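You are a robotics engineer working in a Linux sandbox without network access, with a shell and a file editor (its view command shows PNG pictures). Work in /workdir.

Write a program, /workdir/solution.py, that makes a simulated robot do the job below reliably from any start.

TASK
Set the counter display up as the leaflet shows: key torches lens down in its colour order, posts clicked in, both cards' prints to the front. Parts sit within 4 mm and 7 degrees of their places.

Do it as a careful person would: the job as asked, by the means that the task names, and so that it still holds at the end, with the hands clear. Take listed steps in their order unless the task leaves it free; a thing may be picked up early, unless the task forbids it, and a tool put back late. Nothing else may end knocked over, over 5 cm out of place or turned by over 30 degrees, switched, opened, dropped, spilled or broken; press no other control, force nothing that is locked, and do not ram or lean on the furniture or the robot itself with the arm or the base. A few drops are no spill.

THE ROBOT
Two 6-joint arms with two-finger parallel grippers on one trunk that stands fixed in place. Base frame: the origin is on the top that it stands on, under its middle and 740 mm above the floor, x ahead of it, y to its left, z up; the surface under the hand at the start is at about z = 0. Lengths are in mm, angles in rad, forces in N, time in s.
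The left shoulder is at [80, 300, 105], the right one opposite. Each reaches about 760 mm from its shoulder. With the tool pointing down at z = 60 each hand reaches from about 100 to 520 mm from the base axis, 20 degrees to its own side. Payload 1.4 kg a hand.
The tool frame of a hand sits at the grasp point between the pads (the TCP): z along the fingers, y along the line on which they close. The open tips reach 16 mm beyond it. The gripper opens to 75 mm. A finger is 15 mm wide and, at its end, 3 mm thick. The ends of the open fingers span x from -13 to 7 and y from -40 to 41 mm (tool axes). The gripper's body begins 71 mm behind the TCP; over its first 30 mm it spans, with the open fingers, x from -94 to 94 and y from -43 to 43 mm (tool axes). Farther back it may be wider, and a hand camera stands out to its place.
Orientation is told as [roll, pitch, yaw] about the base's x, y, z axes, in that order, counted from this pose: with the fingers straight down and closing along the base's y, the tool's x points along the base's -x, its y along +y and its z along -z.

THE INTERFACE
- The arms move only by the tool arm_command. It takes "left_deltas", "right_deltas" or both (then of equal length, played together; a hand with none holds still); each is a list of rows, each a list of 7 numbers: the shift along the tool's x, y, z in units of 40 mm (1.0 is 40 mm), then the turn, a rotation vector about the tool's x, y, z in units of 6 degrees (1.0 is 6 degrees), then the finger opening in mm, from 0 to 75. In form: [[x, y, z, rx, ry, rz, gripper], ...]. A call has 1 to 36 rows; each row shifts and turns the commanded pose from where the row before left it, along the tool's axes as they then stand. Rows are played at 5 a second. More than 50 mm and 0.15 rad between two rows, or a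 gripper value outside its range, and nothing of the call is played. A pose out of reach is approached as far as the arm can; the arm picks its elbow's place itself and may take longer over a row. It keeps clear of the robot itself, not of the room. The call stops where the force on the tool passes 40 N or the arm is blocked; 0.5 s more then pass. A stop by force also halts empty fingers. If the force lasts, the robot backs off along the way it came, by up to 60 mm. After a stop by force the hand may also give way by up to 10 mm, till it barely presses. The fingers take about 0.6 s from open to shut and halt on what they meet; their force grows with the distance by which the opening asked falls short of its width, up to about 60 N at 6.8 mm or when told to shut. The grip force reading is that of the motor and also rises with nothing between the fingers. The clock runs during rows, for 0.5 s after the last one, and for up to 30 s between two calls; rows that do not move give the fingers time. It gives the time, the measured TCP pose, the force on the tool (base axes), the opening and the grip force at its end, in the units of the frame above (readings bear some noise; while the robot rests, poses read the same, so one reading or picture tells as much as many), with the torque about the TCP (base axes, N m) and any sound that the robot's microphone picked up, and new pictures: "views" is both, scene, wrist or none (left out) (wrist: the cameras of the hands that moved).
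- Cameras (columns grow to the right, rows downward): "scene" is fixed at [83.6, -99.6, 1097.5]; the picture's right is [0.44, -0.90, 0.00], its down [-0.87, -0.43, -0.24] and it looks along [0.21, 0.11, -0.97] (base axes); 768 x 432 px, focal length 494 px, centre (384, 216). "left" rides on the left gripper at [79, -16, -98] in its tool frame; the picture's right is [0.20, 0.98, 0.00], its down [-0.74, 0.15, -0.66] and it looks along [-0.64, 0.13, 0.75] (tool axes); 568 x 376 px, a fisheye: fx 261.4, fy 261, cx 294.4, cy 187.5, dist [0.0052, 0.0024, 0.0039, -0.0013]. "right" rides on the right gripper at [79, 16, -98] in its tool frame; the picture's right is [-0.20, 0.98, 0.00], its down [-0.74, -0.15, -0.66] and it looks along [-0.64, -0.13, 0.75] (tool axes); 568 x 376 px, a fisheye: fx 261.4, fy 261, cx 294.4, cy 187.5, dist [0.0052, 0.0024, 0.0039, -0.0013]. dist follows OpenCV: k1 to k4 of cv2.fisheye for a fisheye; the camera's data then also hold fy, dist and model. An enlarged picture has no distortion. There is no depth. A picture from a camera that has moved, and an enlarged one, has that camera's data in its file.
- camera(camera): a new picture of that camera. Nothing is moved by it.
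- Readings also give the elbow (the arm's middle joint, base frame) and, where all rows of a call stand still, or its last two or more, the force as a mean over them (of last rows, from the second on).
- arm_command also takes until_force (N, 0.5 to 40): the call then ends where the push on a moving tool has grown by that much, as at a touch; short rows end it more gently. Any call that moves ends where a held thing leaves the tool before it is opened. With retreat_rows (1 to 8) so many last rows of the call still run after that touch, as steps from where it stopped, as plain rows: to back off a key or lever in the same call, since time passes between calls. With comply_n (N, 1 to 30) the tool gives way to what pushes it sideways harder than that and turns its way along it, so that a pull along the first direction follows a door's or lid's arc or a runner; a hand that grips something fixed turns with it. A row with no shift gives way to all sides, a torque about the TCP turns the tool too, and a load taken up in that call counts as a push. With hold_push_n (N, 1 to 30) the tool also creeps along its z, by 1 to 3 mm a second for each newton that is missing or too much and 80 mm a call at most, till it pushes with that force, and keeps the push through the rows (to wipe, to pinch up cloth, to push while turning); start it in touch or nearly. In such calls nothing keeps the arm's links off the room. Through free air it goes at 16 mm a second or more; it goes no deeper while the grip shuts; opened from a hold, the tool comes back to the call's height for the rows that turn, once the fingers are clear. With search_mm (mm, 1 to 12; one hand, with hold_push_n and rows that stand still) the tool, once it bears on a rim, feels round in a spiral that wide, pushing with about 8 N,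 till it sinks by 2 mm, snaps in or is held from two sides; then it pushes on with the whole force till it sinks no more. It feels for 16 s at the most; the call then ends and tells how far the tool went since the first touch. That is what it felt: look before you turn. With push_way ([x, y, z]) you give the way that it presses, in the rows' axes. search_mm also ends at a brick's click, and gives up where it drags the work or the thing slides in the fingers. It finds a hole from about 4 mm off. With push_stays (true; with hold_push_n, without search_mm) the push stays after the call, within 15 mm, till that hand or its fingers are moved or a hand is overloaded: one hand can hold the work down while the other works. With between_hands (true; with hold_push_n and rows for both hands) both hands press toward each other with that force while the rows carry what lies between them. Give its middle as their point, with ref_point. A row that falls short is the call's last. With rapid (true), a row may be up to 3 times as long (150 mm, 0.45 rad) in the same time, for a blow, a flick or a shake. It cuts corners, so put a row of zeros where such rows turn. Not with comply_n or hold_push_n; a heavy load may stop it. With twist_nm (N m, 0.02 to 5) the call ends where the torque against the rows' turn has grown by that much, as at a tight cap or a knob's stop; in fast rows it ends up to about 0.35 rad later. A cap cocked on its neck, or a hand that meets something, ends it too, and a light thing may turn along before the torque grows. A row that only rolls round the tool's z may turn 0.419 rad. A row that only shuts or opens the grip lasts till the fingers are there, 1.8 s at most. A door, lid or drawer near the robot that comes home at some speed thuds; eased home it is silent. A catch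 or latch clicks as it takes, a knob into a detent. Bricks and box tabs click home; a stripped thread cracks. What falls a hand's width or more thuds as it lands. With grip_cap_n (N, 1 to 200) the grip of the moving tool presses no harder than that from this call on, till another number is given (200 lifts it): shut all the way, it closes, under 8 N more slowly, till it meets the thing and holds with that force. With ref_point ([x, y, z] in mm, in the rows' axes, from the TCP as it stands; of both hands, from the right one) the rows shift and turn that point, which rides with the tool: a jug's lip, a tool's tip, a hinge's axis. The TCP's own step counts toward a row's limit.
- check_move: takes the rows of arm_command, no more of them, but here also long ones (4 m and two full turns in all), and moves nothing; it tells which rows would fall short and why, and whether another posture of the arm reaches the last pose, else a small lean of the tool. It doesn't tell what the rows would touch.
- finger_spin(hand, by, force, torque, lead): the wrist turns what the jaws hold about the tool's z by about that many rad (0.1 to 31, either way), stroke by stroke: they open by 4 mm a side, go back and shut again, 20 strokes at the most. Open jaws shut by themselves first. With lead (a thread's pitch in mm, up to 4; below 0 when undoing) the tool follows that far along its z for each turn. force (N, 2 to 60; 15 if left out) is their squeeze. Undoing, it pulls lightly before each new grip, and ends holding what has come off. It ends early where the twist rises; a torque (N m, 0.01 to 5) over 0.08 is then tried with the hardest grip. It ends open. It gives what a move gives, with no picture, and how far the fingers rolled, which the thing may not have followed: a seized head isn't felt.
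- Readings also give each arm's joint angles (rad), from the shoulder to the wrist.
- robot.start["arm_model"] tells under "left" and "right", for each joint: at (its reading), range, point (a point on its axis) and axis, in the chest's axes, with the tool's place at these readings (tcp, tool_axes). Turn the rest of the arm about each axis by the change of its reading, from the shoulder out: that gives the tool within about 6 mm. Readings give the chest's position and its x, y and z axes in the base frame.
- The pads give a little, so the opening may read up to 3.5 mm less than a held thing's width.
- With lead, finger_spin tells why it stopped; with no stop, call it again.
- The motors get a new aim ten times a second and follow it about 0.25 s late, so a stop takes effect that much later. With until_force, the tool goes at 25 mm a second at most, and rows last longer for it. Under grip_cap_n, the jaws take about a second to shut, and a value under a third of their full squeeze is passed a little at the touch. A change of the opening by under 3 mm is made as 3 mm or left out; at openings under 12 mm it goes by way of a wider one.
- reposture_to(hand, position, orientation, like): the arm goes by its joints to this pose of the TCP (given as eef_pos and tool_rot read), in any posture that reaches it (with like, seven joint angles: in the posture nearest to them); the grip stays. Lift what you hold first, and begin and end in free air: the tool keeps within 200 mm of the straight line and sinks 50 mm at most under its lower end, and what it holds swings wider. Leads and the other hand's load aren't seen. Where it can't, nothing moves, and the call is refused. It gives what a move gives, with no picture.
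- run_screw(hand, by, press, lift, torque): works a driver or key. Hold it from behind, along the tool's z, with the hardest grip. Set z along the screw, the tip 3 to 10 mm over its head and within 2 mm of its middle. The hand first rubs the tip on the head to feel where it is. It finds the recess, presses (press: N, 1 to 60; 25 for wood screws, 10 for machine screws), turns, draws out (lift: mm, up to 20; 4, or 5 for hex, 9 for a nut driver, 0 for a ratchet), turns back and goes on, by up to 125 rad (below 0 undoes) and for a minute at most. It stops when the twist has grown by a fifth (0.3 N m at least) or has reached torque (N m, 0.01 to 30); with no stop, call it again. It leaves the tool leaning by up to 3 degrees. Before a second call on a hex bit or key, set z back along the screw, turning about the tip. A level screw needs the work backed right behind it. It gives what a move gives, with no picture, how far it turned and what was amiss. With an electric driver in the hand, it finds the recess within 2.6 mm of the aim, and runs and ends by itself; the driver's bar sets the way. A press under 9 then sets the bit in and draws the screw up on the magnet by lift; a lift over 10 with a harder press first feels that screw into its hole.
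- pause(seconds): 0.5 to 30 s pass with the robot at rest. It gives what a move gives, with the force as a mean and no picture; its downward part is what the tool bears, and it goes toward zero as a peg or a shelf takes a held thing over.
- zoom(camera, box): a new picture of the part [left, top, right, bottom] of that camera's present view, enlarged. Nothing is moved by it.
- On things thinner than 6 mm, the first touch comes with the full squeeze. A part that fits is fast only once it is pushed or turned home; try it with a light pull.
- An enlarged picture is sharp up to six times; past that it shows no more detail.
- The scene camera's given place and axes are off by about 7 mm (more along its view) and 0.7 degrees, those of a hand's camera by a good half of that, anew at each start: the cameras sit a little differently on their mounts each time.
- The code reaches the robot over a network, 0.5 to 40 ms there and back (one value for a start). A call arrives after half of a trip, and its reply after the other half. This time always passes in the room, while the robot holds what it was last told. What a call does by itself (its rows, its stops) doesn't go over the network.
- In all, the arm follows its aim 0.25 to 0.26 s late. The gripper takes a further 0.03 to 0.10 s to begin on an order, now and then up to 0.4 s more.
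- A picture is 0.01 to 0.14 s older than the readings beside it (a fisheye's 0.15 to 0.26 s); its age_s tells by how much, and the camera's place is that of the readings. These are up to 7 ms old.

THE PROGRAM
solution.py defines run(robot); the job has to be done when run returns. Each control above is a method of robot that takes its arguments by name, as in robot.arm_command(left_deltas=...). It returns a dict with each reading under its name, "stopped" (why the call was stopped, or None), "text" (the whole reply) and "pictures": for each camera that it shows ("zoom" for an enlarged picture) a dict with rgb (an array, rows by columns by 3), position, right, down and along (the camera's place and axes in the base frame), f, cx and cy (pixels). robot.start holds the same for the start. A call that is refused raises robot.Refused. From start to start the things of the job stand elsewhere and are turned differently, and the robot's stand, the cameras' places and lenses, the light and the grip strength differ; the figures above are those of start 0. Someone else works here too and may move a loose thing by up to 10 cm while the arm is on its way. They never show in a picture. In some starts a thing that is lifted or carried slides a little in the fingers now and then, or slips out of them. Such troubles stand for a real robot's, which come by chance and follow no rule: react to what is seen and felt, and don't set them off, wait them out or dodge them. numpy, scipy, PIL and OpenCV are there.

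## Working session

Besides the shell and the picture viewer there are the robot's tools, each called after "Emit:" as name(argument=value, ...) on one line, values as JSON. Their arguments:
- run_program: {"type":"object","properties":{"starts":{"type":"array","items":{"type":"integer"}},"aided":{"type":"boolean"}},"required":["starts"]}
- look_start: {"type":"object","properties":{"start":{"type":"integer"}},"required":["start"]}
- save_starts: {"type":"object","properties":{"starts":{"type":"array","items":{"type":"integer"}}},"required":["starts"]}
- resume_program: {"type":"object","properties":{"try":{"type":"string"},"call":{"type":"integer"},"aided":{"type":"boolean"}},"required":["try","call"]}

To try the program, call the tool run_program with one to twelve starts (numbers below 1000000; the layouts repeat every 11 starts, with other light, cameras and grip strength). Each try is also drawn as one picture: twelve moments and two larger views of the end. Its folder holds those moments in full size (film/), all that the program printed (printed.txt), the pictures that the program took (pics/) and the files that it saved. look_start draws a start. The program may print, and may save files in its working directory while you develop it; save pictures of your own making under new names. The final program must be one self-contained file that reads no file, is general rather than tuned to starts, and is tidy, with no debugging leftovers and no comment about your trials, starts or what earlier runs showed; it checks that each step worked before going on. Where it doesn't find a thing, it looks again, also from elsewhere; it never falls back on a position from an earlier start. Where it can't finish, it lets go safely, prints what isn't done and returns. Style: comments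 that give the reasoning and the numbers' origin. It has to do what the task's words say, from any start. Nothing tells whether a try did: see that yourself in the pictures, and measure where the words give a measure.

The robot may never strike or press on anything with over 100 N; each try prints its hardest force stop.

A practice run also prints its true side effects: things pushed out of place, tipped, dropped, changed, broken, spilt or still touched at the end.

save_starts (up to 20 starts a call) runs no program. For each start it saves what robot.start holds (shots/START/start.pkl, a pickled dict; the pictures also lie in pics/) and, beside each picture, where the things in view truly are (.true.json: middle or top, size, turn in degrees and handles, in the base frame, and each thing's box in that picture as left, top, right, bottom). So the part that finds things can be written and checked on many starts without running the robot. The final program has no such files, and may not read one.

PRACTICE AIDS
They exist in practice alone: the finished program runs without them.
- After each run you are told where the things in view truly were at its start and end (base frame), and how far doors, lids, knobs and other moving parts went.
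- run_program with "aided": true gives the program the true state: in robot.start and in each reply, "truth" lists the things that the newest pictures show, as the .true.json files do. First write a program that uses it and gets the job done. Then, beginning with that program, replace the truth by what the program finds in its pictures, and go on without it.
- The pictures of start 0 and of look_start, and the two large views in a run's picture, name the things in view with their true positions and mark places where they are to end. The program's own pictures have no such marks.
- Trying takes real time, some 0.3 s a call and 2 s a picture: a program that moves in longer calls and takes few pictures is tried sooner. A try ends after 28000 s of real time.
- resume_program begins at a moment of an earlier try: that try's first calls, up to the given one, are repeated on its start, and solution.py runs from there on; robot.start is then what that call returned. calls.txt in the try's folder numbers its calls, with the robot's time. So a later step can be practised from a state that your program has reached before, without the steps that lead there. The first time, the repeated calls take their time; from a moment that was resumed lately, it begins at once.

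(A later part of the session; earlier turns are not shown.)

```bash
cd /workdir && cat src/g_hand.py src/i_plan.py
```

```text
# ----------------------------------------------------------------------------
# Moving a hand
# ----------------------------------------------------------------------------
def pose_in(reply, side):
    T = shift(*reply[side + "_eef_pos"])
    T[:3, :3] = Rotation.from_euler("xyz", reply[side + "_tool_rot"]).as_matrix()
    return T @ POINTING_DOWN


def camera_in(picture):
    T = shift(*picture["position"])
    T[:3, :3] = Rotation.from_matrix(np.array([picture["right"], picture["down"], picture["along"]]).T).as_matrix()
    return T


def straight(A, B, pace, swing=0.12):
    """Poses from A to B, at most pace mm and swing rad apart."""
    distance, angle = apart(A, B)
    n = int(np.ceil(max(distance / pace, angle / swing, 1)))
    return [between(A, B, (k + 1) / n) for k in range(n)]


def released(width):
    """The opening that lets go: 4 mm a side, less for a card, which has the torches close behind it."""
    return np.minimum(width + np.minimum(width + 2, 8), 75)


class Hand(Arm):
    """An arm with its controls. It keeps the commanded pose, since rows count from there."""

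    # A joint comes to rest this far behind its command (rad); measured on stairs of small steps.
    FRICTION = np.array([0.002, 0.0035, 0.002, 0.004, 0.0045, 0.0045])
    # The joints' springs (N m/rad), from the torques read while pressing.
    STIFFNESS = np.array([80, 80, 80, 10, 10, 10])
    # Points whose travel stands for that of the whole hand.
    OUTLIERS = np.array([(0, 0, 0), (90, 0, -100), (-90, 0, -100), (-44, 0, -200)], float)

    def __init__(self, cell, side, start):
        foot = np.add(start["chest position"], start["arm_model"][side]["point"][0])
        super().__init__(cell.belief, side, shift(*foot[:2].round()))
        self.cell, self.aim, self.ordered = cell, pose_in(start, side), 75.0
        self.droop, self.held_width, self.failures, self.refusals = np.zeros(6), 0.0, 0, []
        # Drawn back and raised, the left arm also turned away from the work.
        self.rest = np.array([0.5 if side == "left" else 0.0, -0.65, 1.8, 1.25, 0, 0])
        self.take(start)

    def take(self, reply):
        self.read(pose_in(reply, self.side))
        self.opening = reply[self.side + "_gripper_width"]

    def bodies(self):
        """What the cameras see of the arm; the fingers come first."""
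        fingers = [Fixture(shape, shift(y=side * self.opening / 2), self) for side, shape in zip((1, -1), FINGER_SHAPES)]
        return fingers + [Fixture(shape, np.eye(4), self) for shape in (WRIST_SHAPE, CAMERA_SHAPES[self.side])] + [
            Fixture(shape, self.frames()[k]) for k, shape in LINK_SHAPES.items()]

    def load(self):
        return () if self.held is None else apply(self.held.local, self.held.kind.points)

    def grasp(self):
        """The present hold, told like one of a kind's grasps."""
        return inv(self.held.local), self.held_width, released(self.held_width), 0.0

    def emptied(self):
        return self.opening < max(self.held_width - 8, 0.4 * self.held_width)

    def command(self, poses, opening=None, **options):
        """Plays poses, given as the motors read them. Returns the last reply."""
        self.ordered = self.ordered if opening is None else float(np.clip(opening, 0, 75))
        for first in range(0, len(poses), 36):
            part = poses[first:first + 36]
            steps = [to_vector(inv(a) @ b) for a, b in zip([self.aim] + part, part)]
            rows = [[*map(float, d[:3] / 40), *map(float, d[3:] / (6 * DEG)), self.ordered] for d in steps]
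            reply = self.cell.call("arm_command", **{self.side + "_deltas": rows}, **options)
            short = "out of reach" in reply["text"]
            if short:
                self.refusals.append(joint_angles(inv(self.home) @ part[-1]))
            # After a stop, a row that fell short or a call that feels its way, the command is where the tool is.
            gave = reply["stopped"] or short or "hold_push_n" in options
            self.aim = self.reading(self.q) if gave else part[-1]
            if self.held is not None and self.emptied():
                raise Trouble(f"the {self.held.name} has left the {self.side} hand")
            if short or (reply["stopped"] and "until_force" not in options):
                raise Trouble(f"the {self.side} arm stopped short: {reply['stopped'] or 'out of reach'}")
        return reply

    def jaws(self, opening, squeeze=200):
        """Opens to that width, or shuts with that force."""
        self.command([self.aim] * 2, opening, grip_cap_n=squeeze)

    def aim_at(self, pose):
        """The command under which the tool comes to rest at this true pose, and the posture there."""
        q = self.posture(pose)
        if leeway(q) < -0.02:
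            raise NoWay(f"the {self.side} arm cannot reach a pose")
        lead = self.droop + self.FRICTION * np.tanh((q - self.q) / 0.004)
        return self.reading(np.clip(q + lead, LOWEST, HIGHEST)), q

    def glide(self, pose, pace=20.0, free=True, **options):
        """Goes straight to a true pose. In free air, what it misses by goes into the next aim."""
        aim, q = self.aim_at(pose)
        reply = self.command(straight(self.aim, aim, pace), **options)
        if free:
            self.droop = np.clip(self.droop + 0.6 * (q - self.q), -0.06, 0.06)
        return reply

    def pressing(self, q, point, force):
        """The command under which the hand, in the postures q, presses straight down at a point: each joint is
        told just so far beyond. A command that merely lay lower would also push sideways, enough to tip the display."""
        levers = [np.cross(T[..., :3, joint[1]], point - T[..., :3, 3])[..., 2] for T, joint in zip(self.frames_at(q), JOINTS)]
        return q - force * np.stack(levers, -1) / 1000 / self.STIFFNESS

    def strength(self, q, point):
        """The hardest such push (N). The robot takes an arm for blocked that is some 140 mm or 0.5 rad behind its command."""
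        forces = np.arange(2, 47, 4)
        aims = np.array([self.pressing(q, point, force) for force in forces])
        lag = inv(self.reading(q)) @ self.reading(aims)
        able = (norm(lag[..., :3, 3], axis=-1) < 135) & (np.trace(lag, axis1=-2, axis2=-1) > 2 + 2 * np.cos(0.5)) & (leeway(aims) > -0.03)
        return forces[np.maximum(able.cumprod(0).sum(0) - 1, 0)]

    def press(self, q, point, force):
        aim = self.reading(np.clip(self.pressing(q, point, force) + self.droop, LOWEST, HIGHEST))
        self.command(straight(self.aim, aim, 8) + [aim] * 2)

    def trace(self, postures):
        """Goes slowly through postures that lie close together."""
        poses = [self.aim]
        for pose in self.reading(np.clip(postures + self.droop, LOWEST, HIGHEST)):
            poses += straight(poses[-1], pose, 15, 0.08)
        self.command(poses[1:])

    def settle(self, pose, near, point=(0, 0, 0), axis=Z, tries=5):
        """Goes to a pose till a point of the tool is that near to its place, and twice as near across an axis."""
        for _ in range(tries):
            miss = apply(self.pose, point) - apply(pose, point)
            along = miss @ axis
            if norm(miss - along * axis) < near and abs(along) < 2 * near and apart(self.pose, pose)[1] < 0.015 * near:
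                return
            self.glide(pose)

    def strides(self, a, b):
        """How far the hand goes (mm) between postures."""
        points = [apply(joint_frames(q)[6], self.OUTLIERS) for q in (a, b)]
        return norm(points[0] - points[1], axis=-1).max(-1)

    def route(self, goal, obstacles, opening, margin=18.0):
        """Postures from here to the goal that keep the margin: the shortest way over a net of trial postures."""
        ends, load = np.array([self.q, goal]), self.load()
        at_ends = self.clearance(ends, obstacles, opening, load=load)

        def spare(q):
            # Close to an end the way needs little more room than the end itself has.
            needed = np.min([0.8 * min(gap, 1.25 * gap) - 1 + 0.2 * self.strides(q, end) for gap, end in zip(at_ends, ends)], 0)
            return np.minimum(self.clearance(q, obstacles, opening, load=load) - np.minimum(needed, margin),
                              leeway(q) - min(leeway(ends).min() - 0.01, 0.03))

        def leg(a, b):
            return np.linspace(a, b, 3 + int(np.abs(b - a) @ (500, 500, 400, 250, 200, 100) / 20))

        if spare(leg(*ends)).min() > 0:
            return ends
        random, tools = self.cell.random, self.frames_at(ends)[6]
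        raised = [moved(T, way * d) for T in tools for way in (Z, -T[:3, 2]) for d in (15, 35, 60, 100, 150)]
        raised = self.posture(np.array(raised))
        for count in (40, 100, 250):
            along = np.clip(random.uniform(-0.3, 1.3, (6 * count, 1)), 0, 1)
            nodes = ends[0] + along * (goal - ends[0]) + random.normal(size=(6 * count, 6)) * random.uniform(0.05, 0.6, (6 * count, 1))
            nodes = np.vstack([raised, nodes])
            nodes = nodes[leeway(nodes) > 0.02]
            nodes = np.vstack([ends, nodes[spare(nodes) > 0][:count]])
            lengths = norm((nodes[:, None] - nodes) * (1, 1, 1, 0.7, 0.7, 0.4), axis=2) + 0.05
            clear = set()
            for _ in range(4 * count):
                total, before = dijkstra(lengths, indices=0, return_predecessors=True)
                if not np.isfinite(total[1]):
                    break
                way = [1]
                while way[0]:
                    way.insert(0, before[way[0]])
                for a, b in zip(way, way[1:]):
                    if (a, b) not in clear and spare(leg(nodes[a], nodes[b])).min() <= 0:
                        lengths[a, b] = lengths[b, a] = np.inf
                        break
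                    clear.add((a, b))
                else:
                    return nodes[way]
        raise NoWay(f"no free way for the {self.side} arm")

    def make_room(self, postures, opening):
        """Parks the other arm if it is idle and in the way of these postures."""
        other = self.cell.other(self)
        if other.held is None and np.abs(other.q - other.rest).max() > 0.1:
            if self.clearance(postures, Obstacles(other.blocks(), -np.inf), opening, load=self.load()).min() < 30:
                other.park()

    def travel(self, goal, opening=None):
        """Goes to a posture round all that is known, more slowly where there is little room."""
        widest = max(opening or 0, self.opening)
        if goal is not self.rest:
            self.make_room(np.linspace(self.q, goal, 20), widest)
        obstacles = self.cell.obstacles(self, transit=True)
        way, poses = self.route(goal, obstacles, widest), []
        for a, b in zip(way, way[1:]):
            q = np.linspace(a, b, 60)
            tools = self.reading(q)
            pace = np.clip(self.clearance(q[1:], obstacles, widest, load=self.load()) + 10, 15, 45)
            swing = Rotation.from_matrix(np.swapaxes(tools[1:, :3, :3], 1, 2) @ tools[:-1, :3, :3]).magnitude()
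            rows = np.maximum.reduce([self.strides(q[1:], q[:-1]) / pace, swing / 0.13, np.full(59, np.abs(b - a).max() / 59 / 0.16)])
            rows = np.r_[0, np.cumsum(rows)] + 1e-9 * np.arange(60)
            # Half a row at each end of a leg eases the start and keeps the late arm from cutting the corner.
            at = np.linspace(0, rows[-1], 2 * int(np.ceil(rows[-1])) + 1)
            t = np.interp(np.r_[at[1::2], rows[-1]], rows, np.linspace(0, 1, 60))
            poses += list(self.reading(a + t[:, None] * (b - a)))
        self.command(straight(self.aim, poses[0], 20) + poses[1:], opening)
        self.droop = np.clip(goal - self.q - self.FRICTION * np.tanh((goal - way[-2]) / 0.004), -0.06, 0.06) * 0.7

    def park(self):
        self.travel(self.rest)

    def rise(self):
        """From the start straight up over the posts' height; the wrist gets that high only when it leans."""
        self.glide(shift(*self.pose[:2, 3], 210) @ turn(z=self.q[0]) @ turn(y=-20 * DEG) @ POINTING_DOWN)

    def way_out(self, tool, opening):
        """The freest straight way (a vector) on which the open fingers come to a grasp or leave it."""
        self.make_room(self.posture(tool[None]), opening)
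        obstacles, back = self.cell.obstacles(self), tool[:3, :3] @ FINGER_BACK
        # Straight back or up is best; else any way will do that keeps the fingers in their planes.
        ways = [back, Z, -tool[:3, 2], unit(Z - tool[:3, 2])] + [(tool @ turn(y=a * DEG))[:3, 2] for a in range(0, 360, 30)]
        options = []
        for (k, way), length in itertools.product(enumerate(ways), (28, 50)):
            q = self.posture(moved(tool, np.outer(np.linspace(0.15, 1, 7), way * length)))
            spare = leeway(q).min()
            if spare > min(0.01, leeway(self.posture(tool))):
                gaps = self.clearance(q, obstacles, opening, True)
                worth = min(gaps.min(), 3) * 2 + min(gaps[-1], 10) / 2 + min(gaps[-1], 25) / 8 + min(spare, 0.1) * 30 + length / 25
                options.append((worth - 1.5 * (k > 3), way * length))
        worth, way = max(options, key=lambda option: option[0], default=(-np.inf, None))
        if worth < -20:
            raise NoWay(f"the {self.side} arm has no way in or out")
        return way

    def back_out(self):
        """Draws the open fingers back, farther if they are still beside something."""
        for _ in range(3):
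            self.glide(moved(self.pose, self.way_out(self.pose, self.opening)), pace=10)
            if self.clearance(self.q[None], self.cell.obstacles(self), self.opening, True)[0] > 6:
                return
# ----------------------------------------------------------------------------
# Choosing hands and grasps
# ----------------------------------------------------------------------------
class Seat:
    """Where a part belongs: its pose on a parent, how deep it goes in there, other parts that guide it, and
    how high above its place a catch holds it till it is pressed."""

    def __init__(self, parent, local, depth, guides=(), catch=0.0):
        self.parent, self.local, self.depth, self.guides, self.catch = parent, local, depth, guides, catch
        self.clicked = False

    @property
    def pose(self):
        return self.parent.pose @ self.local

    def miss(self, thing):
        """How far a thing's middle and its turn are off."""
        middle = shift(*thing.shape.centre)
        return min((apart(self.pose @ twin @ middle, thing.pose @ middle) for twin in thing.kind.twins), key=lambda m: m[1])

    def holds(self, thing, distance, angle):
        fast = self.clicked or not self.catch
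        return thing.seat is self and thing.known and fast and all(np.less(self.miss(thing), (distance, angle * DEG)))


def shortfall(value, least, ample):
    """A cost that is 0 from ample on, grows to 4 at least, and bars what lies under that."""
    return np.where(value > least, 4 * (np.maximum(ample - value, 0) / (ample - least)) ** 2, np.inf)


def room(kind, poses, blocks):
    """The gap between a thing at these poses and some blocks, up to 150 mm."""
    return Obstacles(blocks, -np.inf).clearance(apply(poses, kind.points), 0, 150)


class Plan:
    """The next step that brings a thing toward its seat.

    Working back from the seat, it keeps for each hand and grasp the cost of finishing and the step that begins
    it: setting the thing in, handing it over, or laying it on the table to take it anew. A torch lies on the
    flats by which it has to be set in, and many parts lie out of the reach of the hand that sets them."""

    def __init__(self, cell, thing, whim=0.0, without=()):
        self.cell, self.thing, self.whim = cell, thing, whim
        self.holder = thing.parent if isinstance(thing.parent, Hand) else None
        self.grasps = thing.kind.grasps + ([] if self.holder is None else [self.holder.grasp()])
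        self.tools, self.widths, self.openings, costs = map(np.array, zip(*self.grasps))
        self.blocks = cell.fixed_blocks() + cell.thing_blocks([thing, *without])
        self.obstacles = Obstacles(self.blocks)
        own = Obstacles(placed(inv(thing.pose), [b for member in cell.group(thing) for b in member.blocks()]), -np.inf)
        self.costs = {}
        for hand in cell.hands.values():
            gaps = np.minimum(hand.hand_clearance(self.tools, own, self.openings, True),
                              hand.hand_clearance(self.tools, own, self.widths + 8, True))
            self.costs[hand] = np.where(gaps > 1, costs + whim * cell.random.random(len(costs)), np.inf)
            if self.holder:
                self.costs[hand][-1] = 0 if hand is self.holder else np.inf

    def access(self, hand, poses, lift, openings):
        """What it costs to have the thing at each pose in each grasp, and lifted from there (poses x grasps)."""
        tools = np.asarray(poses)[:, None] @ self.tools
        able = np.isfinite(self.costs[hand]) & (apply(tools, (-44, 0, -100))[..., 2] > 50)
        q = hand.posture(np.array([tools[able], moved(tools[able], lift * Z)]))
        costs, openings = shortfall(leeway(q).min(0), 0.03, 0.25), np.broadcast_to(openings, able.shape)[able]
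        for refused in hand.refusals:
            costs += 8 * (np.abs(q[0] - refused).max(1) < 0.2)
        reached = np.flatnonzero(np.isfinite(costs))
        for k in np.array_split(reached, range(1000, len(reached), 1000)) if len(reached) else ():
            costs[k] += shortfall(np.minimum(hand.clearance(q[0, k], self.obstacles, openings[k], True),
                                             hand.clearance(q[1, k], self.obstacles, openings[k]) + 1), 0.8, 6)
        result = np.full(able.shape, np.inf)
        result[able] = costs
        return result + self.whim * self.cell.random.random((len(result), 1))

    def taking(self, hand, poses, lift=30):
        return self.access(hand, poses, lift, self.openings) + self.costs[hand]

    def leaving(self, hand, poses, lift=30):
        return self.access(hand, poses, lift, released(self.widths))

    def picking(self, hand):
        """What each grasp costs where the thing is now. Where room is short, the fingers open less."""
        poses, lift = [self.thing.pose], self.thing.seat.depth + 15 if self.thing.seat else 30
        return np.minimum(self.taking(hand, poses, lift), self.leaving(hand, poses, lift) + self.costs[hand] + 3)[0]

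    def weakness(self, hand, poses):
        """A cost for the grasps in which the hand can't press hard on the thing at these poses."""
        q = np.nan_to_num(hand.posture(np.asarray(poses)[:, None] @ self.tools))
        return (46 - hand.strength(q, poses[0][:3, 3])) / 6

    def offer(self, hand, costs, step):
        """Keeps the best of some ways to finish (ways x grasps) where they beat the ones known."""
        for grasp in np.flatnonzero(costs.min(0) < self.finish[hand]):
            way = costs[:, grasp].argmin()
            self.finish[hand][grasp], self.steps[hand][grasp] = costs[way, grasp], step(way)

    def handovers(self, giver, taker, wanted):
        """Tries poses in the air between the arms, for the taker's best grasps and the giver's wanted ones."""
        random, worth = self.cell.random, self.finish[taker] + self.costs[taker]
        if not (wanted.any() and np.isfinite(worth).any()):
            return
        tools = moved(np.tile(np.eye(4), (2500, 1, 1)), random.uniform((150, -110, 90), (340, 110, 210), (2500, 3)))
        tools[:, :3, :3] = Rotation.from_quat(random.normal(size=(2500, 4))).as_matrix()
        back = shift(*40 * FINGER_BACK)
        costs = shortfall(leeway(taker.posture(np.array([tools, tools @ back]))).min(0), 0.05, 0.3)
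        tools, costs = tools[np.isfinite(costs)], costs[np.isfinite(costs)]
        for second in [k for k in np.argsort(worth)[:8] if np.isfinite(worth[k])]:
            hand = Obstacles(placed(self.tools[second], taker.hand_blocks(self.openings[second])), -np.inf)
            pair = shortfall(giver.hand_clearance(self.tools, hand, released(self.widths), True), 3, 12)
            firsts, poses = np.flatnonzero(np.isfinite(pair) & wanted), tools @ inv(self.tools[second])
            held = poses[:, None] @ self.tools[firsts]
            q = giver.posture(np.array([held, held @ back]))
            total = np.full((len(poses), len(self.tools)), np.inf)
            total[:, firsts] = shortfall(leeway(q).min(0), 0.05, 0.3) + costs[:, None] + pair[firsts] + worth[second] + 4
            # The rest of the arms is checked only for the best few poses of each grasp.
            checked = np.full(total.shape, np.inf)
            for k, first in enumerate(firsts):
                best = [way for way in np.argsort(total[:, first])[:6] if total[way, first] < self.finish[giver][first]]
                if best:
                    gaps = np.minimum(giver.clearance(q[0, best, k], self.obstacles, 75),
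                                      taker.clearance(taker.posture(tools[best]), self.obstacles, 75))
                    checked[best, first] = total[best, first] + shortfall(gaps, 15, 35)
            self.offer(giver, checked, lambda way: ("hand over", poses[way], self.grasps[second]))

    def set_downs(self):
        """Tries free places on the table, in each rest in which the thing is no more than twice as high as wide."""
        kind, random, finish = self.thing.kind, self.cell.random, {hand: costs.copy() for hand, costs in self.finish.items()}
        for rest, oddness in zip(kind.rests, kind.oddness):
            size = np.ptp(apply(rest, kind.shape.box), axis=0)
            if size[2] > 2 * size[:2].min():
                continue
            x, y, yaw = random.uniform((150, -450, 0), (470, 450, 2 * np.pi), (900, 3)).T
            poses = on_table(x, y, yaw) @ shift(*-apply(rest, kind.shape.centre)[:2]) @ rest
            costs = shortfall(room(kind, poses, self.blocks), 20, 55) + 10 * oddness + 6
            best = np.argsort(costs)[:min(200, np.isfinite(costs).sum())]
            if len(best):
                poses, costs = poses[best], costs[best]
                costs += np.min([(self.taking(hand, poses) + finish[hand]).min(1) for hand in finish], 0)
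                for hand in finish:
                    self.offer(hand, self.leaving(hand, poses) + costs[:, None], lambda way: ("lay down", poses[way]))

    def aim_for(self, seat):
        """Begins with the grasps in which a hand can set the thing in directly."""
        twins, flats = self.thing.kind.twins, self.thing.kind.flats
        unsteady = np.zeros(len(self.tools)) if flats is None else 30.0 * (np.abs(self.tools[:, :3, 1] @ flats) < 0.9)
        if self.holder:
            unsteady[-1] += 6 * self.holder.failures
        self.finish, self.steps = {hand: np.full(len(self.tools), np.inf) for hand in self.costs}, {hand: {} for hand in self.costs}
        for hand in self.costs:
            poses = [seat.pose @ twin for twin in twins]
            costs = self.leaving(hand, poses, seat.depth + 12) + unsteady + (self.weakness(hand, poses) if seat.catch else 0)
            self.offer(hand, costs, lambda way: ("set in", seat, twins[way]))

    def next_step(self, seat):
        """The hand, and what it is to do: (hand, "take", grasp) or the step that begins the cheapest finish."""
        thing, hands = self.thing, list(self.costs)
        if self.holder:
            begin = {hand: np.r_[np.full(len(self.tools) - 1, np.inf), self.costs[hand][-1]] for hand in hands}
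        else:
            begin = {hand: self.picking(hand) for hand in hands}
        self.aim_for(seat)
        # Each round lets the thing change hands or grasps once more; that is worth it only while the way is dear.
        for limit in (7, 16, 26, np.inf):
            hand = min(hands, key=lambda hand: (begin[hand] + self.finish[hand]).min())
            grasp = (begin[hand] + self.finish[hand]).argmin()
            self.cost = begin[hand][grasp] + self.finish[hand][grasp]
            if self.cost < limit:
                return (hand, *(self.steps[hand][grasp] if self.holder else ("take", self.grasps[grasp])))
            if limit < 20:
                for giver, taker in (hands, hands[::-1]):
                    self.handovers(giver, taker, np.isfinite(begin[giver] if limit < 10 else self.costs[giver]))
            if 10 < limit < np.inf:
                self.set_downs()
        raise NoWay(f"no grasp brings the {thing.name} to its place")
```

```bash
cd /workdir && cat src/j_skill.py; cat dev/hooks.py dev/x_all.py dev/mk.py dev/build.py
```

```text
# ----------------------------------------------------------------------------
# Taking, handing over and setting in
# ----------------------------------------------------------------------------
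class Worker(Cell):
    def confirm(self, hand, thing):
        """Looks whether a thing, and what it stands on, is still where the plan has it."""
        loose, before = thing.stack[0], thing.pose
        if self.in_sight(hand, loose) > 0.15:
            group = [member for member in self.group(loose) if not member.shape.smooth or member is loose]
            view = self.close_view(hand, group, 20)
            if not self.follow(view, group):
                if loose.parent is None:
                    self.lose(loose)
                raise Trouble(f"the {loose.name} is not where it was")
        distance, angle = apart(before, thing.pose)
        if distance > 15 or angle > 12 * DEG:
            raise Trouble(f"the {loose.name} has moved")

    def look_over(self, things):
        """Looks from ever new places till each thing is made out in its seat, three times at the most.
        One that was twice in sight and never made out counts as lost."""
        looks, made_out, used, back = dict.fromkeys(things, 0), set(), [], things[0].stack[0].pose[:3, 1]

        def favour(along):
            # The rows and the cards show best from the front or the back.
            return (0.5 + np.abs(along @ back)) * np.min([np.ones(len(along))] + [norm(along - way, axis=1) for way in used], 0)

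        for _ in range(8):
            pending = [thing for thing in looks if looks[thing] < 3]
            if not pending:
                break
            points = np.array([apply(thing.pose, thing.shape.box[-1] * Z) for thing in pending])
            hand = self.move_to_see([hand for hand in self.hands.values() if hand.held is None], points, np.ones(len(points)), (170, 380), favour)
            used.append(hand.camera.pose[:3, 2])
            self.confirm(hand, pending[0].stack[0])
            for thing in pending:
                # A card that is seen edge on tells nothing.
                sides = np.ptp(thing.shape.box, axis=0)
                breadth = np.abs(unit(hand.camera.pose[:3, 3] - thing.centre) @ thing.pose[:3, :3]) @ (sides.min() / sides)
                if self.in_sight(hand, thing) > 0.35 and breadth > 0.25:
                    looks[thing] += 1
                    if self.follow(self.close_view(hand, [thing]), [thing]):
                        made_out.add(thing)
                        looks[thing] += 3 * all(np.less(thing.seat.miss(thing), (3, 5 * DEG)))
        missing = [thing for thing in things if looks[thing] > 1 and thing not in made_out]
        for thing in missing:
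            self.lose(thing)
        if missing:
            raise Trouble("not seen in its seat: " + ", ".join(thing.name for thing in missing))

    def look_in_hand(self, hand):
        return self.follow(self.close_view(hand, [hand.held]), [hand.held])

    def grip(self, hand, thing, grasp):
        """Comes to a grasp in stages, with a look at each, and shuts the fingers on the thing."""
        tool, width, opening, _ = grasp
        q, obstacles = hand.posture(thing.pose @ tool)[None], Obstacles(self.fixed_blocks() + self.thing_blocks([thing]))
        opening = max((opening, released(width)), key=lambda opening: min(hand.clearance(q, obstacles, opening, True)[0], 3))
        way = hand.way_out(thing.pose @ tool, opening)
        hand.travel(hand.posture(moved(thing.pose @ tool, way)), opening)
        self.confirm(hand, thing)
        hand.settle(moved(thing.pose @ tool, 0.5 * way), 1.5)
        view = self.close_view(hand, [thing])
        if not self.follow(view, thing.stack):
            self.confirm(hand, thing)
        if len(thing.stack) > 1:
            self.follow(view, [thing])
        hand.settle(thing.pose @ tool, 0.8, tries=4)
        slip = to_vector(inv(hand.pose) @ thing.pose @ tool)
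        hand.jaws(0, thing.kind.squeeze)
        # The pads give, so the opening reads up to 3.5 mm under the width.
        if not max(width - 5, 0.6) < hand.opening < width + 2.5:
            missed = hand.opening
            hand.jaws(opening)
            hand.glide(moved(hand.pose, way))
            raise Trouble(f"the fingers shut to {missed:.0f} mm on the {thing.name}, not to {width:.0f} mm")
        self.origins.setdefault(thing, thing.pose)
        # The pads have centred the thing and turned it flat against them.
        thing.put(hand.pose @ from_vector(slip * (1, 0, 1, 0, 1, 0)) @ inv(tool), SLID / 3, SLID, hand, hand.pose)
        hand.held, hand.held_width, hand.failures = thing, hand.opening, 0

    def take(self, hand, thing, grasp):
        rise = thing.seat.depth + 15 if thing.seat else 30
        self.grip(hand, thing, grasp)
        hand.glide(moved(hand.pose, rise * Z), pace=8)
        self.look_in_hand(hand)

    def let_go(self, hand):
        """Opens and draws back. The command is first set to where the hand is, so that it does not spring."""
        opening = released(hand.held_width + 1)
        hand.held = None
        hand.glide(hand.pose, free=False)
        hand.jaws(opening)
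        hand.back_out()

    def hand_over(self, giver, pose, grasp):
        thing = giver.held
        giver.travel(giver.posture(pose @ inv(thing.local)))
        self.look_in_hand(giver)
        giver.settle(pose @ inv(thing.local), 2)
        taker = self.other(giver)
        self.grip(taker, thing, grasp)
        self.let_go(giver)
        self.look_in_hand(taker)

    def second_eye(self, hand, points, final):
        """Brings the other hand's camera to look across the way of this one's, which judges depth poorly.
        Failing that, the scene camera (None) may have a free view."""
        ray = unit(points.mean(0) - hand.camera.pose[:3, 3])
        for distances in ((170, 340), (340, 560)):
            try:
                return [self.move_to_see([self.other(hand)], points, np.ones(len(points)), distances,
                                         lambda along: norm(np.cross(along, ray), axis=1) - 0.3, hand.blocks(final))]
            except NoWay:
                continue
        return [None] if self.in_sight(None, hand.held) > 0.5 else []

    def sight(self, eyes, thing, seat, points):
        """Pictures that show a thing and its seat together. Tells whether the thing was made out in one."""
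        seen = False
        for eye in eyes:
            view = self.view(eye, np.vstack([points, apply(thing.pose, thing.shape.box)]))
            self.follow(view, seat.parent.stack + list(seat.guides))
            seen |= self.follow(view, [thing])
        return seen

    def lower(self, hand, seat, twin, eyes, points, offset):
        """Lines the held thing up over the seat's mouth and lowers it. Tells whether it went all the way down."""
        thing = hand.held

        def tool(height, aside=np.zeros(3)):
            return moved(seat.pose @ shift(*offset, height) @ twin @ inv(thing.local), aside)

        def down():
            return (inv(seat.pose) @ thing.pose)[2, 3] < seat.catch + 1.3

        for gap, near in ((6, 1.2), (3, 0.6)):
            hand.settle(tool(seat.depth + gap), near, thing.local[:3, 3])
            if not self.sight(eyes, thing, seat, points):
                raise Trouble(f"the {thing.name} can't be made out in the hand")
        hand.settle(tool(seat.depth + 2), 0.5, thing.local[:3, 3])
        for height in np.arange(seat.depth - 6, 0, -15):
            hand.glide(tool(height), pace=5, free=False)
            if (inv(seat.pose) @ thing.pose)[2, 3] > height + 5:
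                return False
        # The soft arm presses with some 0.4 N for each mm of overshoot; a small circle helps the chamfers.
        for over, radius in ((2, 0), (5, 0), (5, 1.5)):
            for angle in range(0, 361 if radius else 1, 90):
                hand.glide(tool(-over, radius * level(angle)), pace=5, free=False)
                if down():
                    return True
        return False

    def set_in(self, hand, seat, twin):
        thing = hand.held
        hovers = hand.posture(moved(seat.pose @ twin @ inv(thing.local), np.outer(seat.depth + np.array([40, 30, 20, 12]), Z)))
        hand.travel(hovers[np.minimum(leeway(hovers), 0.08).argmax()])
        self.confirm(hand, seat.parent)
        self.look_in_hand(hand)
        (x, y, _), top = thing.shape.box[-1], seat.depth
        points = apply(seat.pose, box((-x - 12, x + 12), (-y - 12, y + 12), (top - 5, top + 15)))
        hand.settle(seat.pose @ shift(z=top + 10) @ twin @ inv(thing.local), 2, thing.local[:3, 3])
        mouth = apply(seat.pose, box((-x, 0, x), (-y, 0, y), (top + 2, top + 15)))
        eyes = self.second_eye(hand, mouth, hand.posture(seat.pose @ twin @ inv(thing.local))) + [hand]
        self.snapped = False
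        hand.failures += 1  # till it lets go
        # The chamfers catch 2 mm; if the pictures mislead by more, it is tried beside the place that they show.
        for offset in [(0, 0), (0, 0)] + [(2.5, 0), (0, 2.5), (-2.5, 0), (0, -2.5)] * (hand.failures > 1):
            went_in = False
            try:
                went_in = self.lower(hand, seat, twin, eyes, points, offset)
            finally:
                if not (went_in or hand.emptied()):
                    hand.glide(moved(hand.pose, (top + 8 - (inv(seat.pose) @ thing.pose)[2, 3]) * Z), pace=6, free=False)
            if went_in:
                break
        else:
            raise Trouble(f"the {thing.name} does not go into its seat")
        self.release_in(hand, seat)
        if not self.sight(eyes, thing, seat, points):
            self.look_over([thing])

    def release_in(self, hand, seat):
        """Presses the held thing home if the seat has a catch, and leaves it there."""
        thing = hand.held
        if seat.catch:
            self.press_home(hand, seat)
        slack = CAUGHT if seat.catch else SPUN if thing.shape.smooth else LIFTED
        spun = yaw_of(inv(seat.pose) @ thing.pose) * thing.shape.smooth
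        thing.put(seat.pose @ shift(z=seat.catch * (not seat.clicked)) @ turn(z=spun), slack / 2, slack, seat.parent)
        thing.seat = seat
        self.let_go(hand)

    def press_home(self, hand, seat):
        """Presses ever harder till the catch is heard. Friction takes a fifth, so the last try is just under 40 N."""
        q, point = hand.q.copy(), hand.held.centre
        hand.jaws(0, 60)
        with contextlib.suppress(Trouble):
            for force in np.unique(np.minimum((16, 24, 32, 40, 46), hand.strength(q, point))):
                if not self.snapped:
                    hand.press(q, point, force)
        seat.clicked = self.snapped
        with contextlib.suppress(Trouble):
            hand.press(q, point, 2)

    def press_anew(self, thing, whim):
        """Takes a part that has not clicked in by the grasp in which a hand presses hardest."""
        plan, seat = Plan(self, thing, whim), thing.seat
        costs = {hand: plan.picking(hand) + 3 * plan.weakness(hand, [thing.pose])[0] for hand in self.hands.values()}
        hand = min(costs, key=lambda hand: costs[hand].min())
        if np.isinf(costs[hand].min()):
            raise NoWay(f"no grasp reaches the {thing.name}")
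        self.snapped = False
        self.grip(hand, thing, plan.grasps[costs[hand].argmin()])
        self.release_in(hand, seat)

    def lay_down(self, hand, pose):
        thing = hand.held
        hand.travel(hand.posture(moved(pose @ inv(thing.local), 35 * Z)))
        self.look_in_hand(hand)
        hand.settle(moved(pose @ inv(thing.local), 6 * Z), 1.5)
        self.put_down(hand, pose)

    def put_down(self, hand, pose):
        thing = hand.held
        hand.glide(moved(pose @ inv(thing.local), -2.5 * Z), pace=4, free=False)
        thing.put(on_table(*thing.pose[:2, 3], yaw_of(thing.pose @ inv(pose))) @ shift(*-pose[:2, 3]) @ pose, NUDGED, NUDGED)
        self.let_go(hand)
        self.confirm(hand, thing)

    def recover(self, trouble):
        """After a trouble: a hand that has lost its load forgets it, and the thing is sought round that place."""
        print(f"{trouble}; trying again")
        for hand in self.hands.values():
            hand.doubt(self.belief.P, 0.0 if isinstance(trouble, NoWay) else 0.5)
            if hand.held is not None and hand.emptied():
                thing, hand.held = hand.held, None
                self.lose(thing)

    def put_all_down(self):
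        """Lays whatever a hand holds on the nearest free place."""
        for hand in self.hands.values():
            thing = hand.held
            if thing is None:
                continue
            rest = max(thing.kind.rests, key=lambda rest: rest[2, :3] @ thing.pose[2, :3])
            x, y, yaw = self.random.normal(size=(3, 800)) * self.random.uniform(0, 1, 800) * [[150], [200], [1]]
            poses = on_table(thing.pose[0, 3] + x, thing.pose[1, 3] + y, yaw_of(thing.pose @ inv(rest)) + yaw) @ rest
            plan = Plan(self, thing)
            costs = plan.leaving(hand, poses)[:, -1] + shortfall(room(thing.kind, poses, plan.blocks), 3, 30) + np.hypot(x, y) / 50 + np.abs(yaw)
            if not np.isfinite(costs.min()):
                raise NoWay(f"no place to lay the {thing.name} down")
            self.lay_down(hand, poses[costs.argmin()])

    def bring(self, thing, seat):
        """Takes one planned step after another, till the thing is seen to sit in its seat."""
        troubles = 0
        for step_count in range(30):
            try:
                self.search([part.stack[0] for part in (thing, seat.parent)])
                # What has clicked in, or carries other parts, or is shut in by them, is not taken out again.
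                bound = seat.clicked or any(len(self.group(part)) > 1 for part in (thing, *seat.guides))
                if seat.holds(thing, 3, 5) or (thing.seat is seat and bound):
                    return
                if thing.seat is seat and seat.catch:
                    self.press_anew(thing, 0.7 * step_count)
                    continue
                hand, step, *details = Plan(self, thing, 0.7 * troubles).next_step(seat)
                if step == "take":
                    self.take(hand, thing, *details)
                else:
                    {"set in": self.set_in, "hand over": self.hand_over, "lay down": self.lay_down}[step](hand, *details)
            except Trouble as trouble:
                troubles += 1
                self.recover(trouble)
                if troubles > 10:
                    break
        raise Trouble(f"the {thing.name} could not be brought to its place")

    def level_way(self, hand, thing, tool, goal):
        """The height and poses by which a tray goes to a goal: it slides if it can, else it goes low over the parts."""
        obstacles = Obstacles(self.fixed_blocks() + self.thing_blocks([thing]), -np.inf)
        line = hand.frames_at(np.linspace(*hand.posture(np.array([thing.pose, goal]) @ tool), 25))[6] @ inv(tool)
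        line = on_table(line[:, 0, 3], line[:, 1, 3], yaw_of(line))
        outward = np.sin(np.linspace(0, np.pi, 25))[:, None] * unit((line[:, :3, 3] - hand.local[:3, 3]) * (1, 1, 0))
        # The rack is held far from its centre of mass, so it can only slide. The way may bow round what is in it.
        for bow, height in itertools.product((0, -50, 50, -100), (0, 48, 72) if thing.kind is BASE else (0,)):
            way = moved(line, bow * outward)
            q = hand.posture(moved(way @ tool, height * Z))
            if leeway(q).min() > 0.02 and hand.clearance(q, obstacles, 30, load=apply(inv(tool), thing.kind.points)).min() > 8 + height / 6:
                return height, way
        return None

    def best_move(self, thing, poses, costs):
        """The cheapest move to one of these poses: (cost, hand, grasp, goal, level way or None)."""
        plan, options = Plan(self, thing), []
        poses, costs = poses[np.isfinite(costs)], costs[np.isfinite(costs)]
        for hand in self.hands.values():
            picking = plan.picking(hand)
            plan.costs[hand][np.isinf(picking)] = np.inf
            total = picking + plan.leaving(hand, poses) + costs[:, None]
            for k in np.argsort(total.min(1))[:min(40, np.isfinite(total).any(1).sum())]:
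                if options and total[k].min() > min(option[0] for option in options):
                    break
                grasp = plan.grasps[total[k].argmin()]
                if thing.kind not in (BASE, RACK):
                    options.append((total[k].min(), hand, grasp, poses[k], None))
                elif way := self.level_way(hand, thing, grasp[0], poses[k]):
                    options.append((total[k].min() + way[0] / 50, hand, grasp, poses[k], way))
        return min(options, key=lambda option: option[0], default=(np.inf, None, None, None, None))

    def move(self, thing, hand, grasp, goal, level_way):
        if hand is None:
            raise NoWay(f"no way to move the {thing.name}")
        if level_way is None:
            self.take(hand, thing, grasp)
            self.lay_down(hand, goal)
            return
        height, way = level_way
        self.other(hand).park()
        self.grip(hand, thing, grasp)
        if height:
            hand.settle(moved(way[0] @ inv(thing.local), height * Z), 3, tries=3)
            self.look_in_hand(hand)
        hand.trace(hand.posture(moved(way @ inv(thing.local), (height + 1) * Z)))
        hand.settle(moved(goal @ inv(thing.local), (height > 0) * 10 * Z), 4, tries=2)
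        hand.droop[:] = 0
        self.put_down(hand, goal)

    def clear_away(self, thing, wanted):
        """Lays a part elsewhere, turned much as it is, since the blocks in wanted need its place."""
        x, y, yaw = self.random.uniform((130, self.side_wall + 150, -0.6), (480, self.far_left - 100, 0.6), (1200, 3)).T
        poses = on_table(x, y, yaw) @ shift(*-thing.centre[:2]) @ thing.pose
        costs = shortfall(room(thing.kind, poses, self.fixed_blocks() + self.thing_blocks([thing])), 20, 55)
        costs += shortfall(room(thing.kind, poses, wanted), 60, 110) + np.hypot(x - thing.centre[0], y - thing.centre[1]) / 150
        self.move(thing, *self.best_move(thing, poses, costs)[1:])
"""dev-only instrumentation, appended to the sources in practice runs"""
import builtins,pickle,time,sys,os,traceback
import warnings;warnings.filterwarnings('ignore',message='Gimbal')
np.set_printoptions(precision=2,suppress=True,linewidth=220)
class Dev:
    n=0;calls=0;t=0;log=None;t0=time.time();truth=None;view=None;cell=None
def note(*a):
    if Dev.log is None: Dev.log=open('log.txt','w')
    Dev.log.write('[%d c%d %.0fs] '%(Dev.n,Dev.calls,time.time()-Dev.t0)+' '.join(str(v) for v in a)+'\n');Dev.log.flush()
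def brief(T): return '(%.0f %.0f %.0f | %s)'%(*T[:3,3],' '.join('%.0f'%v for v in Rotation.from_matrix(T[:3,:3]).as_euler('xyz',degrees=True)))
class Wrapped:
    def __init__(s,robot): s.r=robot;s.start=robot.start;s.Refused=robot.Refused;Dev.truth=robot.start.get('truth');RESUME or pickle.dump(robot.start,open('start.pkl','wb'))
    def __getattr__(s,name):
        def f(**k):
            if time.time()-Dev.t0>3000: raise SystemError('too long')
            Dev.calls+=1;r=getattr(s.r,name)(**k);Dev.truth=r.get('truth') or Dev.truth
            if name=='zoom': Dev.picture=r['pictures']['zoom'];Dev.cam=k['camera']
            else:
                Dev.reply={a:b for a,b in r.items() if a not in('pictures','truth')}
                extra=[l for l in r['text'].split('\n') if not l.startswith(('time','left_','right_','chest','left joints','right joints'))]
                if extra or r['stopped']: note('  >>',name,r['stopped'],extra)
            return r
        return f
def overlay(view,marks,x=None):
    b=view.camera.belief;x0=b.x
    if x is not None: b.x=x
    im=getattr(view,'im',None)
    if im is None: im=np.clip(view.rgb[:,:,::-1]*1.15,0,255).astype(np.uint8)
    for m in marks:
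        for p,o in zip(m.projection()[0],m.agreement()): cv2.circle(im,tuple(np.round(p*16).astype(int).clip(-99999,99999)),14,(0,255,0) if o else (0,0,255),-1,cv2.LINE_AA,4)
    b.x=x0;view.im=im;return im
_vi=View.__init__
def _view_init(s,*a):
    _vi(s,*a);Dev.n+=1;s.n=Dev.n;Dev.view=s
View.__init__=_view_init
def snapshot(name=None):
    c=Dev.cell;os.makedirs('snap',exist_ok=True)
    d=dict(x=c.belief.x,P=c.belief.P.astype(np.float64),picture={k:v for k,v in Dev.picture.items() if k!='rgb'},png=cv2.imencode('.png',Dev.picture['rgb'])[1],cam=Dev.cam,truth=Dev.truth,
      things=[(t.name,t.found,t.home,t.slack,None if t.parent is None else (t.parent.side if isinstance(t.parent,Arm) else c.things.index(t.parent))) for t in c.things],
      hands={k:(h.q,h.levers,h.opening,h.camera.home,h.aim,None if h.held is None else c.things.index(h.held)) for k,h in c.hands.items()},scene=c.scene_camera.home,wall=c.side_wall,far_left=c.far_left,tints=c.tints)
    pickle.dump(d,open('snap/%s.pkl'%(name or '%03d'%Dev.n),'wb'))
_cv=Cell.view
def _cell_view(s,*a,**k):
    v=_cv(s,*a,**k);Dev.cell=s;snapshot();return v
Cell.view=_cell_view
_seek=Fit.seek
def _fit_seek(s,*a,**k):
    r=_seek(s,*a,**k)
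    if not getattr(Dev,'quiet',False):
        os.makedirs('look',exist_ok=True);im=overlay(s.view,s.marks,s.x);cv2.imwrite('look/%03d.jpg'%s.view.n,im)
        b=s.belief;before=[inv(s.view.camera.pose)@t.pose for t in s.things];x0=b.x;b.x=s.x;after=[inv(s.view.camera.pose)@t.pose for t in s.things];b.x=x0
        note('  fit',Dev.cam,getattr(s.things[0],'name','finger')+'+'*(len(s.things)-1),'match %.2f surprise %.0f n %d'%(s.match,s.surprise,sum(map(len,s.marks))),'moved',' '.join('%.1f/%.1f'%(apart(p,q)[0],apart(p,q)[1]/DEG) for p,q in zip(before[:1],after)))
    return r
Fit.seek=_fit_seek
_rec=recognise
def recognise(view,groups,spot):
    Dev.quiet=True
    try: _rec(view,groups,spot)
    finally: Dev.quiet=False
    group=([g for g in groups if g[0].found]+groups)[0];r=group[0].found
    f=Fit(view,group,view.camera.belief.P);f.refine(f.start,(.8,));os.makedirs('look',exist_ok=True);cv2.imwrite('look/%03d.jpg'%view.n,overlay(view,f.marks,f.x))
    note('  rec',Dev.cam,group[0].name,spot.round(),r,'match %.2f colour %.2f'%(f.match,colour_match(f)) if r else '',brief(group[0].pose) if r else '');return r
TRUE={'base':'display base','post':'display post','cap':'post cap'}
def versus(t):
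    n='key torch' if 'torch' in t.name else TRUE.get(t.name,t.name);c=[x for x in Dev.truth or [] if x['name']==n]
    if not c: return ''
    x=min(c,key=lambda x:norm(x['centre']-t.centre));y=np.arctan2(t.pose[1,0],t.pose[0,0])/DEG
    return 'vs truth %s'%(t.centre-x['centre']).round(1)+('' if 'torch' in n else ' yaw %.1f tilt %s'%((y-x['yaw']+180)%360-180,x['tilt']))

def _named():
    G=globals();N={}
    for k,v in G.items():
        if isinstance(v,type) and v.__module__==Belief.__module__: N['class',k]=v
    for v in list(G.values())+list(TORCHES.values()):
        if isinstance(v,Kind): N['kind',v.name]=v;N['shape',v.name]=v.shape
    return N
def save(name=None):
    c=Dev.cell;os.makedirs('state',exist_ok=True);ids={id(v):k for k,v in _named().items()};ids[id(c.robot)]=('robot',)
    class P(pickle.Pickler):
        def persistent_id(s,o): return ids.get(id(o))
    with open('state/%s.pkl'%(name or Dev.calls),'wb') as f: P(f).dump((c,Dev.n,Dev.calls,Dev.truth))
def restore(robot,path):
    N=_named();N['robot',]=robot
    class U(pickle.Unpickler):
        def persistent_load(s,k): return N[tuple(k)]
    c,Dev.n,Dev.calls,Dev.truth=U(open(path,'rb')).load();Dev.cell=c;return c

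_pr=Hand.press
def _press(s,posture,point,force):
    r=_pr(s,posture,point,force);note('    press',force,'F',Dev.reply[s.side+'_contact_force'],'moved',(s.pose[:3,3]-s.frames_at(posture)[6][:3,3]).round(1),'open',s.opening);return r
Hand.press=_press

def traced(cls,names):
    for name in names:
        def wrap(f,name=name):
            def g(s,*a,**k):
                def show(v): return v.side if isinstance(v,Arm) else v.name if isinstance(v,Thing) else ''
                note('>',name,*filter(None,map(show,(s,)+a)))
                try: r=f(s,*a,**k)
                except Trouble as e: note('<',name,'TROUBLE',e);raise
                if name in('lower',): note('<',name,r)
                return r
            return g
        setattr(cls,name,wrap(getattr(cls,name)))
traced(Worker,['take','grip','set_in','hand_over','lay_down','move','clear_away','lower','let_go','second_eye','press_home','press_anew']);traced(Hand,['park'])
_ns=Plan.next_step
def _next(s,seat,*a,**k):
    r=_ns(s,seat,*a,**k);note('PLAN',s.thing.name,r[0].side,r[1],'cost %.1f'%s.cost,'at',brief(s.thing.pose),brief(r[2][0]) if r[1]=='take' else '');return r
Plan.next_step=_next
_gl=Hand.glide
def _glide(s,pose,*a,**k):
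    r=_gl(s,pose,*a,**k);d=to_vector(inv(pose)@s.pose);note('    glide',s.side,brief(pose),'miss',(s.pose[:3,3]-pose[:3,3]).round(1),'%.1f'%(norm(d[3:])/DEG),'F',r[s.side+'_contact_force'],'open',s.opening);return r
Hand.glide=_glide
_br=Worker.bring
def _bring(s,thing,seat):
    _br(s,thing,seat);d,a=seat.miss(thing);note('DONE',thing.name,'miss %.1f %.1f'%(d,a/DEG),versus(thing))
Worker.bring=_bring
for _n in('take','set_in','hand_over','lay_down'):
    def _w(f):
        def g(s,*a,**k):
            r=f(s,*a,**k);save();note('STATE',Dev.calls);return r
        return g
    setattr(Worker,_n,_w(getattr(Worker,_n)))

_fo=Cell.follow
def _follow(s,view,things):
    r=_fo(s,view,things)
    if not r: note('  UNSEEN',things[0].name)
    return r
Cell.follow=_follow

def print(*a,**k):
    if a and str(a[0]).endswith('trying again'): note('SAY',*a)
    else: builtins.print(*a,**k)
_run=run
_init=Job.__init__
def _job_init(s,r): _init(s,r);Dev.cell=s
Job.__init__=_job_init
traced(Job,['survey','read_leaflet','place_base','complete','draw_rack_near','return_rack','withdraw']);traced(Worker,['look_over','put_all_down']);traced(Cell,['lose'])
def dump():
    for t in Dev.cell.things: note(t.name,t.known,brief(t.pose),versus(t))
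_pb=Job.place_base
def _place_base(s):
    note(s.order);dump();save();note('STATE',Dev.calls);_pb(s);save();note('STATE',Dev.calls)
Job.place_base=_place_base
def run(robot):
    w=Wrapped(robot)
    try:
        if RESUME:
            c=restore(w,RESUME)
            if not any(t.seat and t.parent is not c.rack for t in c.things) and not any(h.held for h in c.hands.values()): c.place_base()
            for k in STAGES: c.fill(*c.places[k])
            if STAGES[-1]==15: c.complete(c.places);c.return_rack();c.withdraw();print(c.undone(c.places))
        else: _run(w)
    except Exception: note(traceback.format_exc());print('exception')
    finally:
        dump();save('end')
        c=Dev.cell
        print('real %.0f s;'%(time.time()-Dev.t0),'misses',' '.join('%.1f/%.0f'%(s.miss(p)[0],s.miss(p)[1]/DEG) for s,ps in c.places for p in ps if p.seat is s))
"""python3 dev/mk.py STAGES [RESUME]: writes solution.py = sources + hooks + dev/x_all.py"""
import sys;sys.path.insert(0,'/workdir/dev')
from build import source
s=source();open('/workdir/dev/lib.py','w').write(s)
h=open('/workdir/dev/hooks.py').read()
open('/workdir/dev/libh.py','w').write(s+'\n\n'+h)
a=sys.argv[1:]
head='STAGES=list(%s)\nRESUME=%r\n'%(a[0] if a else 'range(16)','/workdir/runs/%s/state/%s.pkl'%(a[1],a[2]) if len(a)>1 else None)
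open('/workdir/solution.py','w').write(s+'\n\n'+h+'\n\n'+head+open('/workdir/dev/x_all.py').read())
import glob,sys
def source(skip=()):
    return '\n\n'.join(open(f).read() for f in sorted(glob.glob('/workdir/src/*.py')) if f.split('/')[-1][0] not in skip)
if __name__=='__main__':
    open(sys.argv[1] if len(sys.argv)>1 else '/workdir/dev/lib.py','w').write(source())
```

```bash
cd /workdir && cat dev/snap.py dev/tile.py dev/ed.py; ls runs/028_start27/look runs/028_start27/snap | head -100 | tr '\n' ' '; echo; ls runs/028_start32/look | wc -l;  ls runs/028_start32/snap | wc -l; du -sh runs/028_start27/* runs/028_start32/*; find runs -name log.txt | wc -l; find runs -type f | sed 's/.*\.//' | sort | uniq -c
```

```text
"""load a snapshot of the belief with its picture"""
import sys,os,re,pickle;sys.path.insert(0,'/workdir/dev')
import libh as L
from libh import *
from fake import Fake
def kinds(): 
    K={}
    for v in list(vars(L).values())+list(L.TORCHES.values()):
        if isinstance(v,L.Kind): K[v.name]=v
    return K
def load(path):
    d=pickle.load(open(path,'rb'));run=os.path.dirname(os.path.dirname(os.path.abspath(path)))
    f=run+'/start.pkl'
    if not os.path.exists(f): f='/workdir/shots/%s/start.pkl'%run.split('start')[-1]
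    r=Fake(f,L);c=Cell(r);K=kinds();Dev.cell=c;Dev.truth=d['truth']
    for name,found,home,slack,parent in d['things']:
        t=c.add(K[name]);t.found,t.home,t.slack=found,home,slack
    for t,(*_,parent) in zip(c.things,d['things']): t.parent=c.hands[parent] if isinstance(parent,str) else None if parent is None else c.things[parent]
    if len(d['x'])<len(c.belief.x):
        keep=np.r_[0:c.left.lens.part.start,c.right.lens.part.stop:len(c.belief.x)];x=c.belief.x.copy();P=c.belief.P.copy();x[keep]=d['x'];P[np.ix_(keep,keep)]=d['P'];d['x'],d['P']=x,P
    c.belief.x,c.belief.P=d['x'],d['P'];c.scene_camera.home=d['scene'];c.side_wall=d['wall'];c.far_left=d.get('far_left');c.tints=d.get('tints',{})
    for k,(q,lev,op,cam,aim,held) in d['hands'].items():
        h=c.hands[k];h.q,h.levers,h.opening,h.camera.home,h.aim=q,lev,op,cam,aim;h.held=None if held is None else c.things[held]
        r.T[k]=h.reading(q);r.g[k]=op
    pic=dict(d['picture'],rgb=cv2.imdecode(d['png'],1));Dev.picture=pic;Dev.cam=d['cam']
    return c,View(pic,c.scene_camera if d['cam']=='scene' else c.hands[d['cam']].lens,c.bodies(),c.tints.get(d['cam'],0.))
def true_pose(name,k=0):
    t=[t for t in Dev.truth if t['name']==name][k];return shift(*t['centre'][:2],t['foot_top_z'][0])@turn(z=t['yaw']*DEG)
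import sys,cv2,numpy as np
def tile(files,cols=3,out='/workdir/dev/v.png',w=None,label=True):
    ims=[cv2.imread(f) if isinstance(f,str) else f for f in files]
    if w: ims=[cv2.resize(i,(w,int(i.shape[0]*w/i.shape[1])),interpolation=cv2.INTER_AREA if w<i.shape[1] else cv2.INTER_CUBIC) for i in ims]
    W=max(i.shape[1] for i in ims);H=max(i.shape[0] for i in ims)
    rows=(len(ims)+cols-1)//cols
    M=np.zeros((rows*H,cols*W,3),np.uint8)
    for k,i in enumerate(ims):
        y,x=k//cols*H,k%cols*W
        M[y:y+i.shape[0],x:x+i.shape[1]]=i
        if label and isinstance(files[k],str): cv2.putText(M,files[k].split('/')[-1][:-4],(x+4,y+16),0,.5,(0,0,255),1)
    cv2.imwrite(out,M)
if __name__=='__main__':
    tile(sys.argv[3:],int(sys.argv[1]),w=int(sys.argv[2]))
def sub(f,a,b,n=1):
    f=f if f.startswith('/') else '/workdir/'+f
    s=open(f).read();assert a in s,(f,a);open(f,'w').write(s.replace(a,b,n))
def span(f,a,b,new):
    """replace from the start of a up to the start of b (None: the end)"""
    f=f if f.startswith('/') else '/workdir/'+f
    s=open(f).read();i=s.index(a);j=len(s) if b is None else s.index(b,i);open(f,'w').write(s[:i]+new+s[j:])
runs/028_start27/look:  runs/028_start27/snap: 
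0
0
4.0K	runs/028_start27/look
4.0K	runs/028_start27/snap
12K	runs/028_start32/look
4.0K	runs/028_start32/snap
22
   1463 jpg
   1893 pkl
    180 png
     30 py
     78 txt
```

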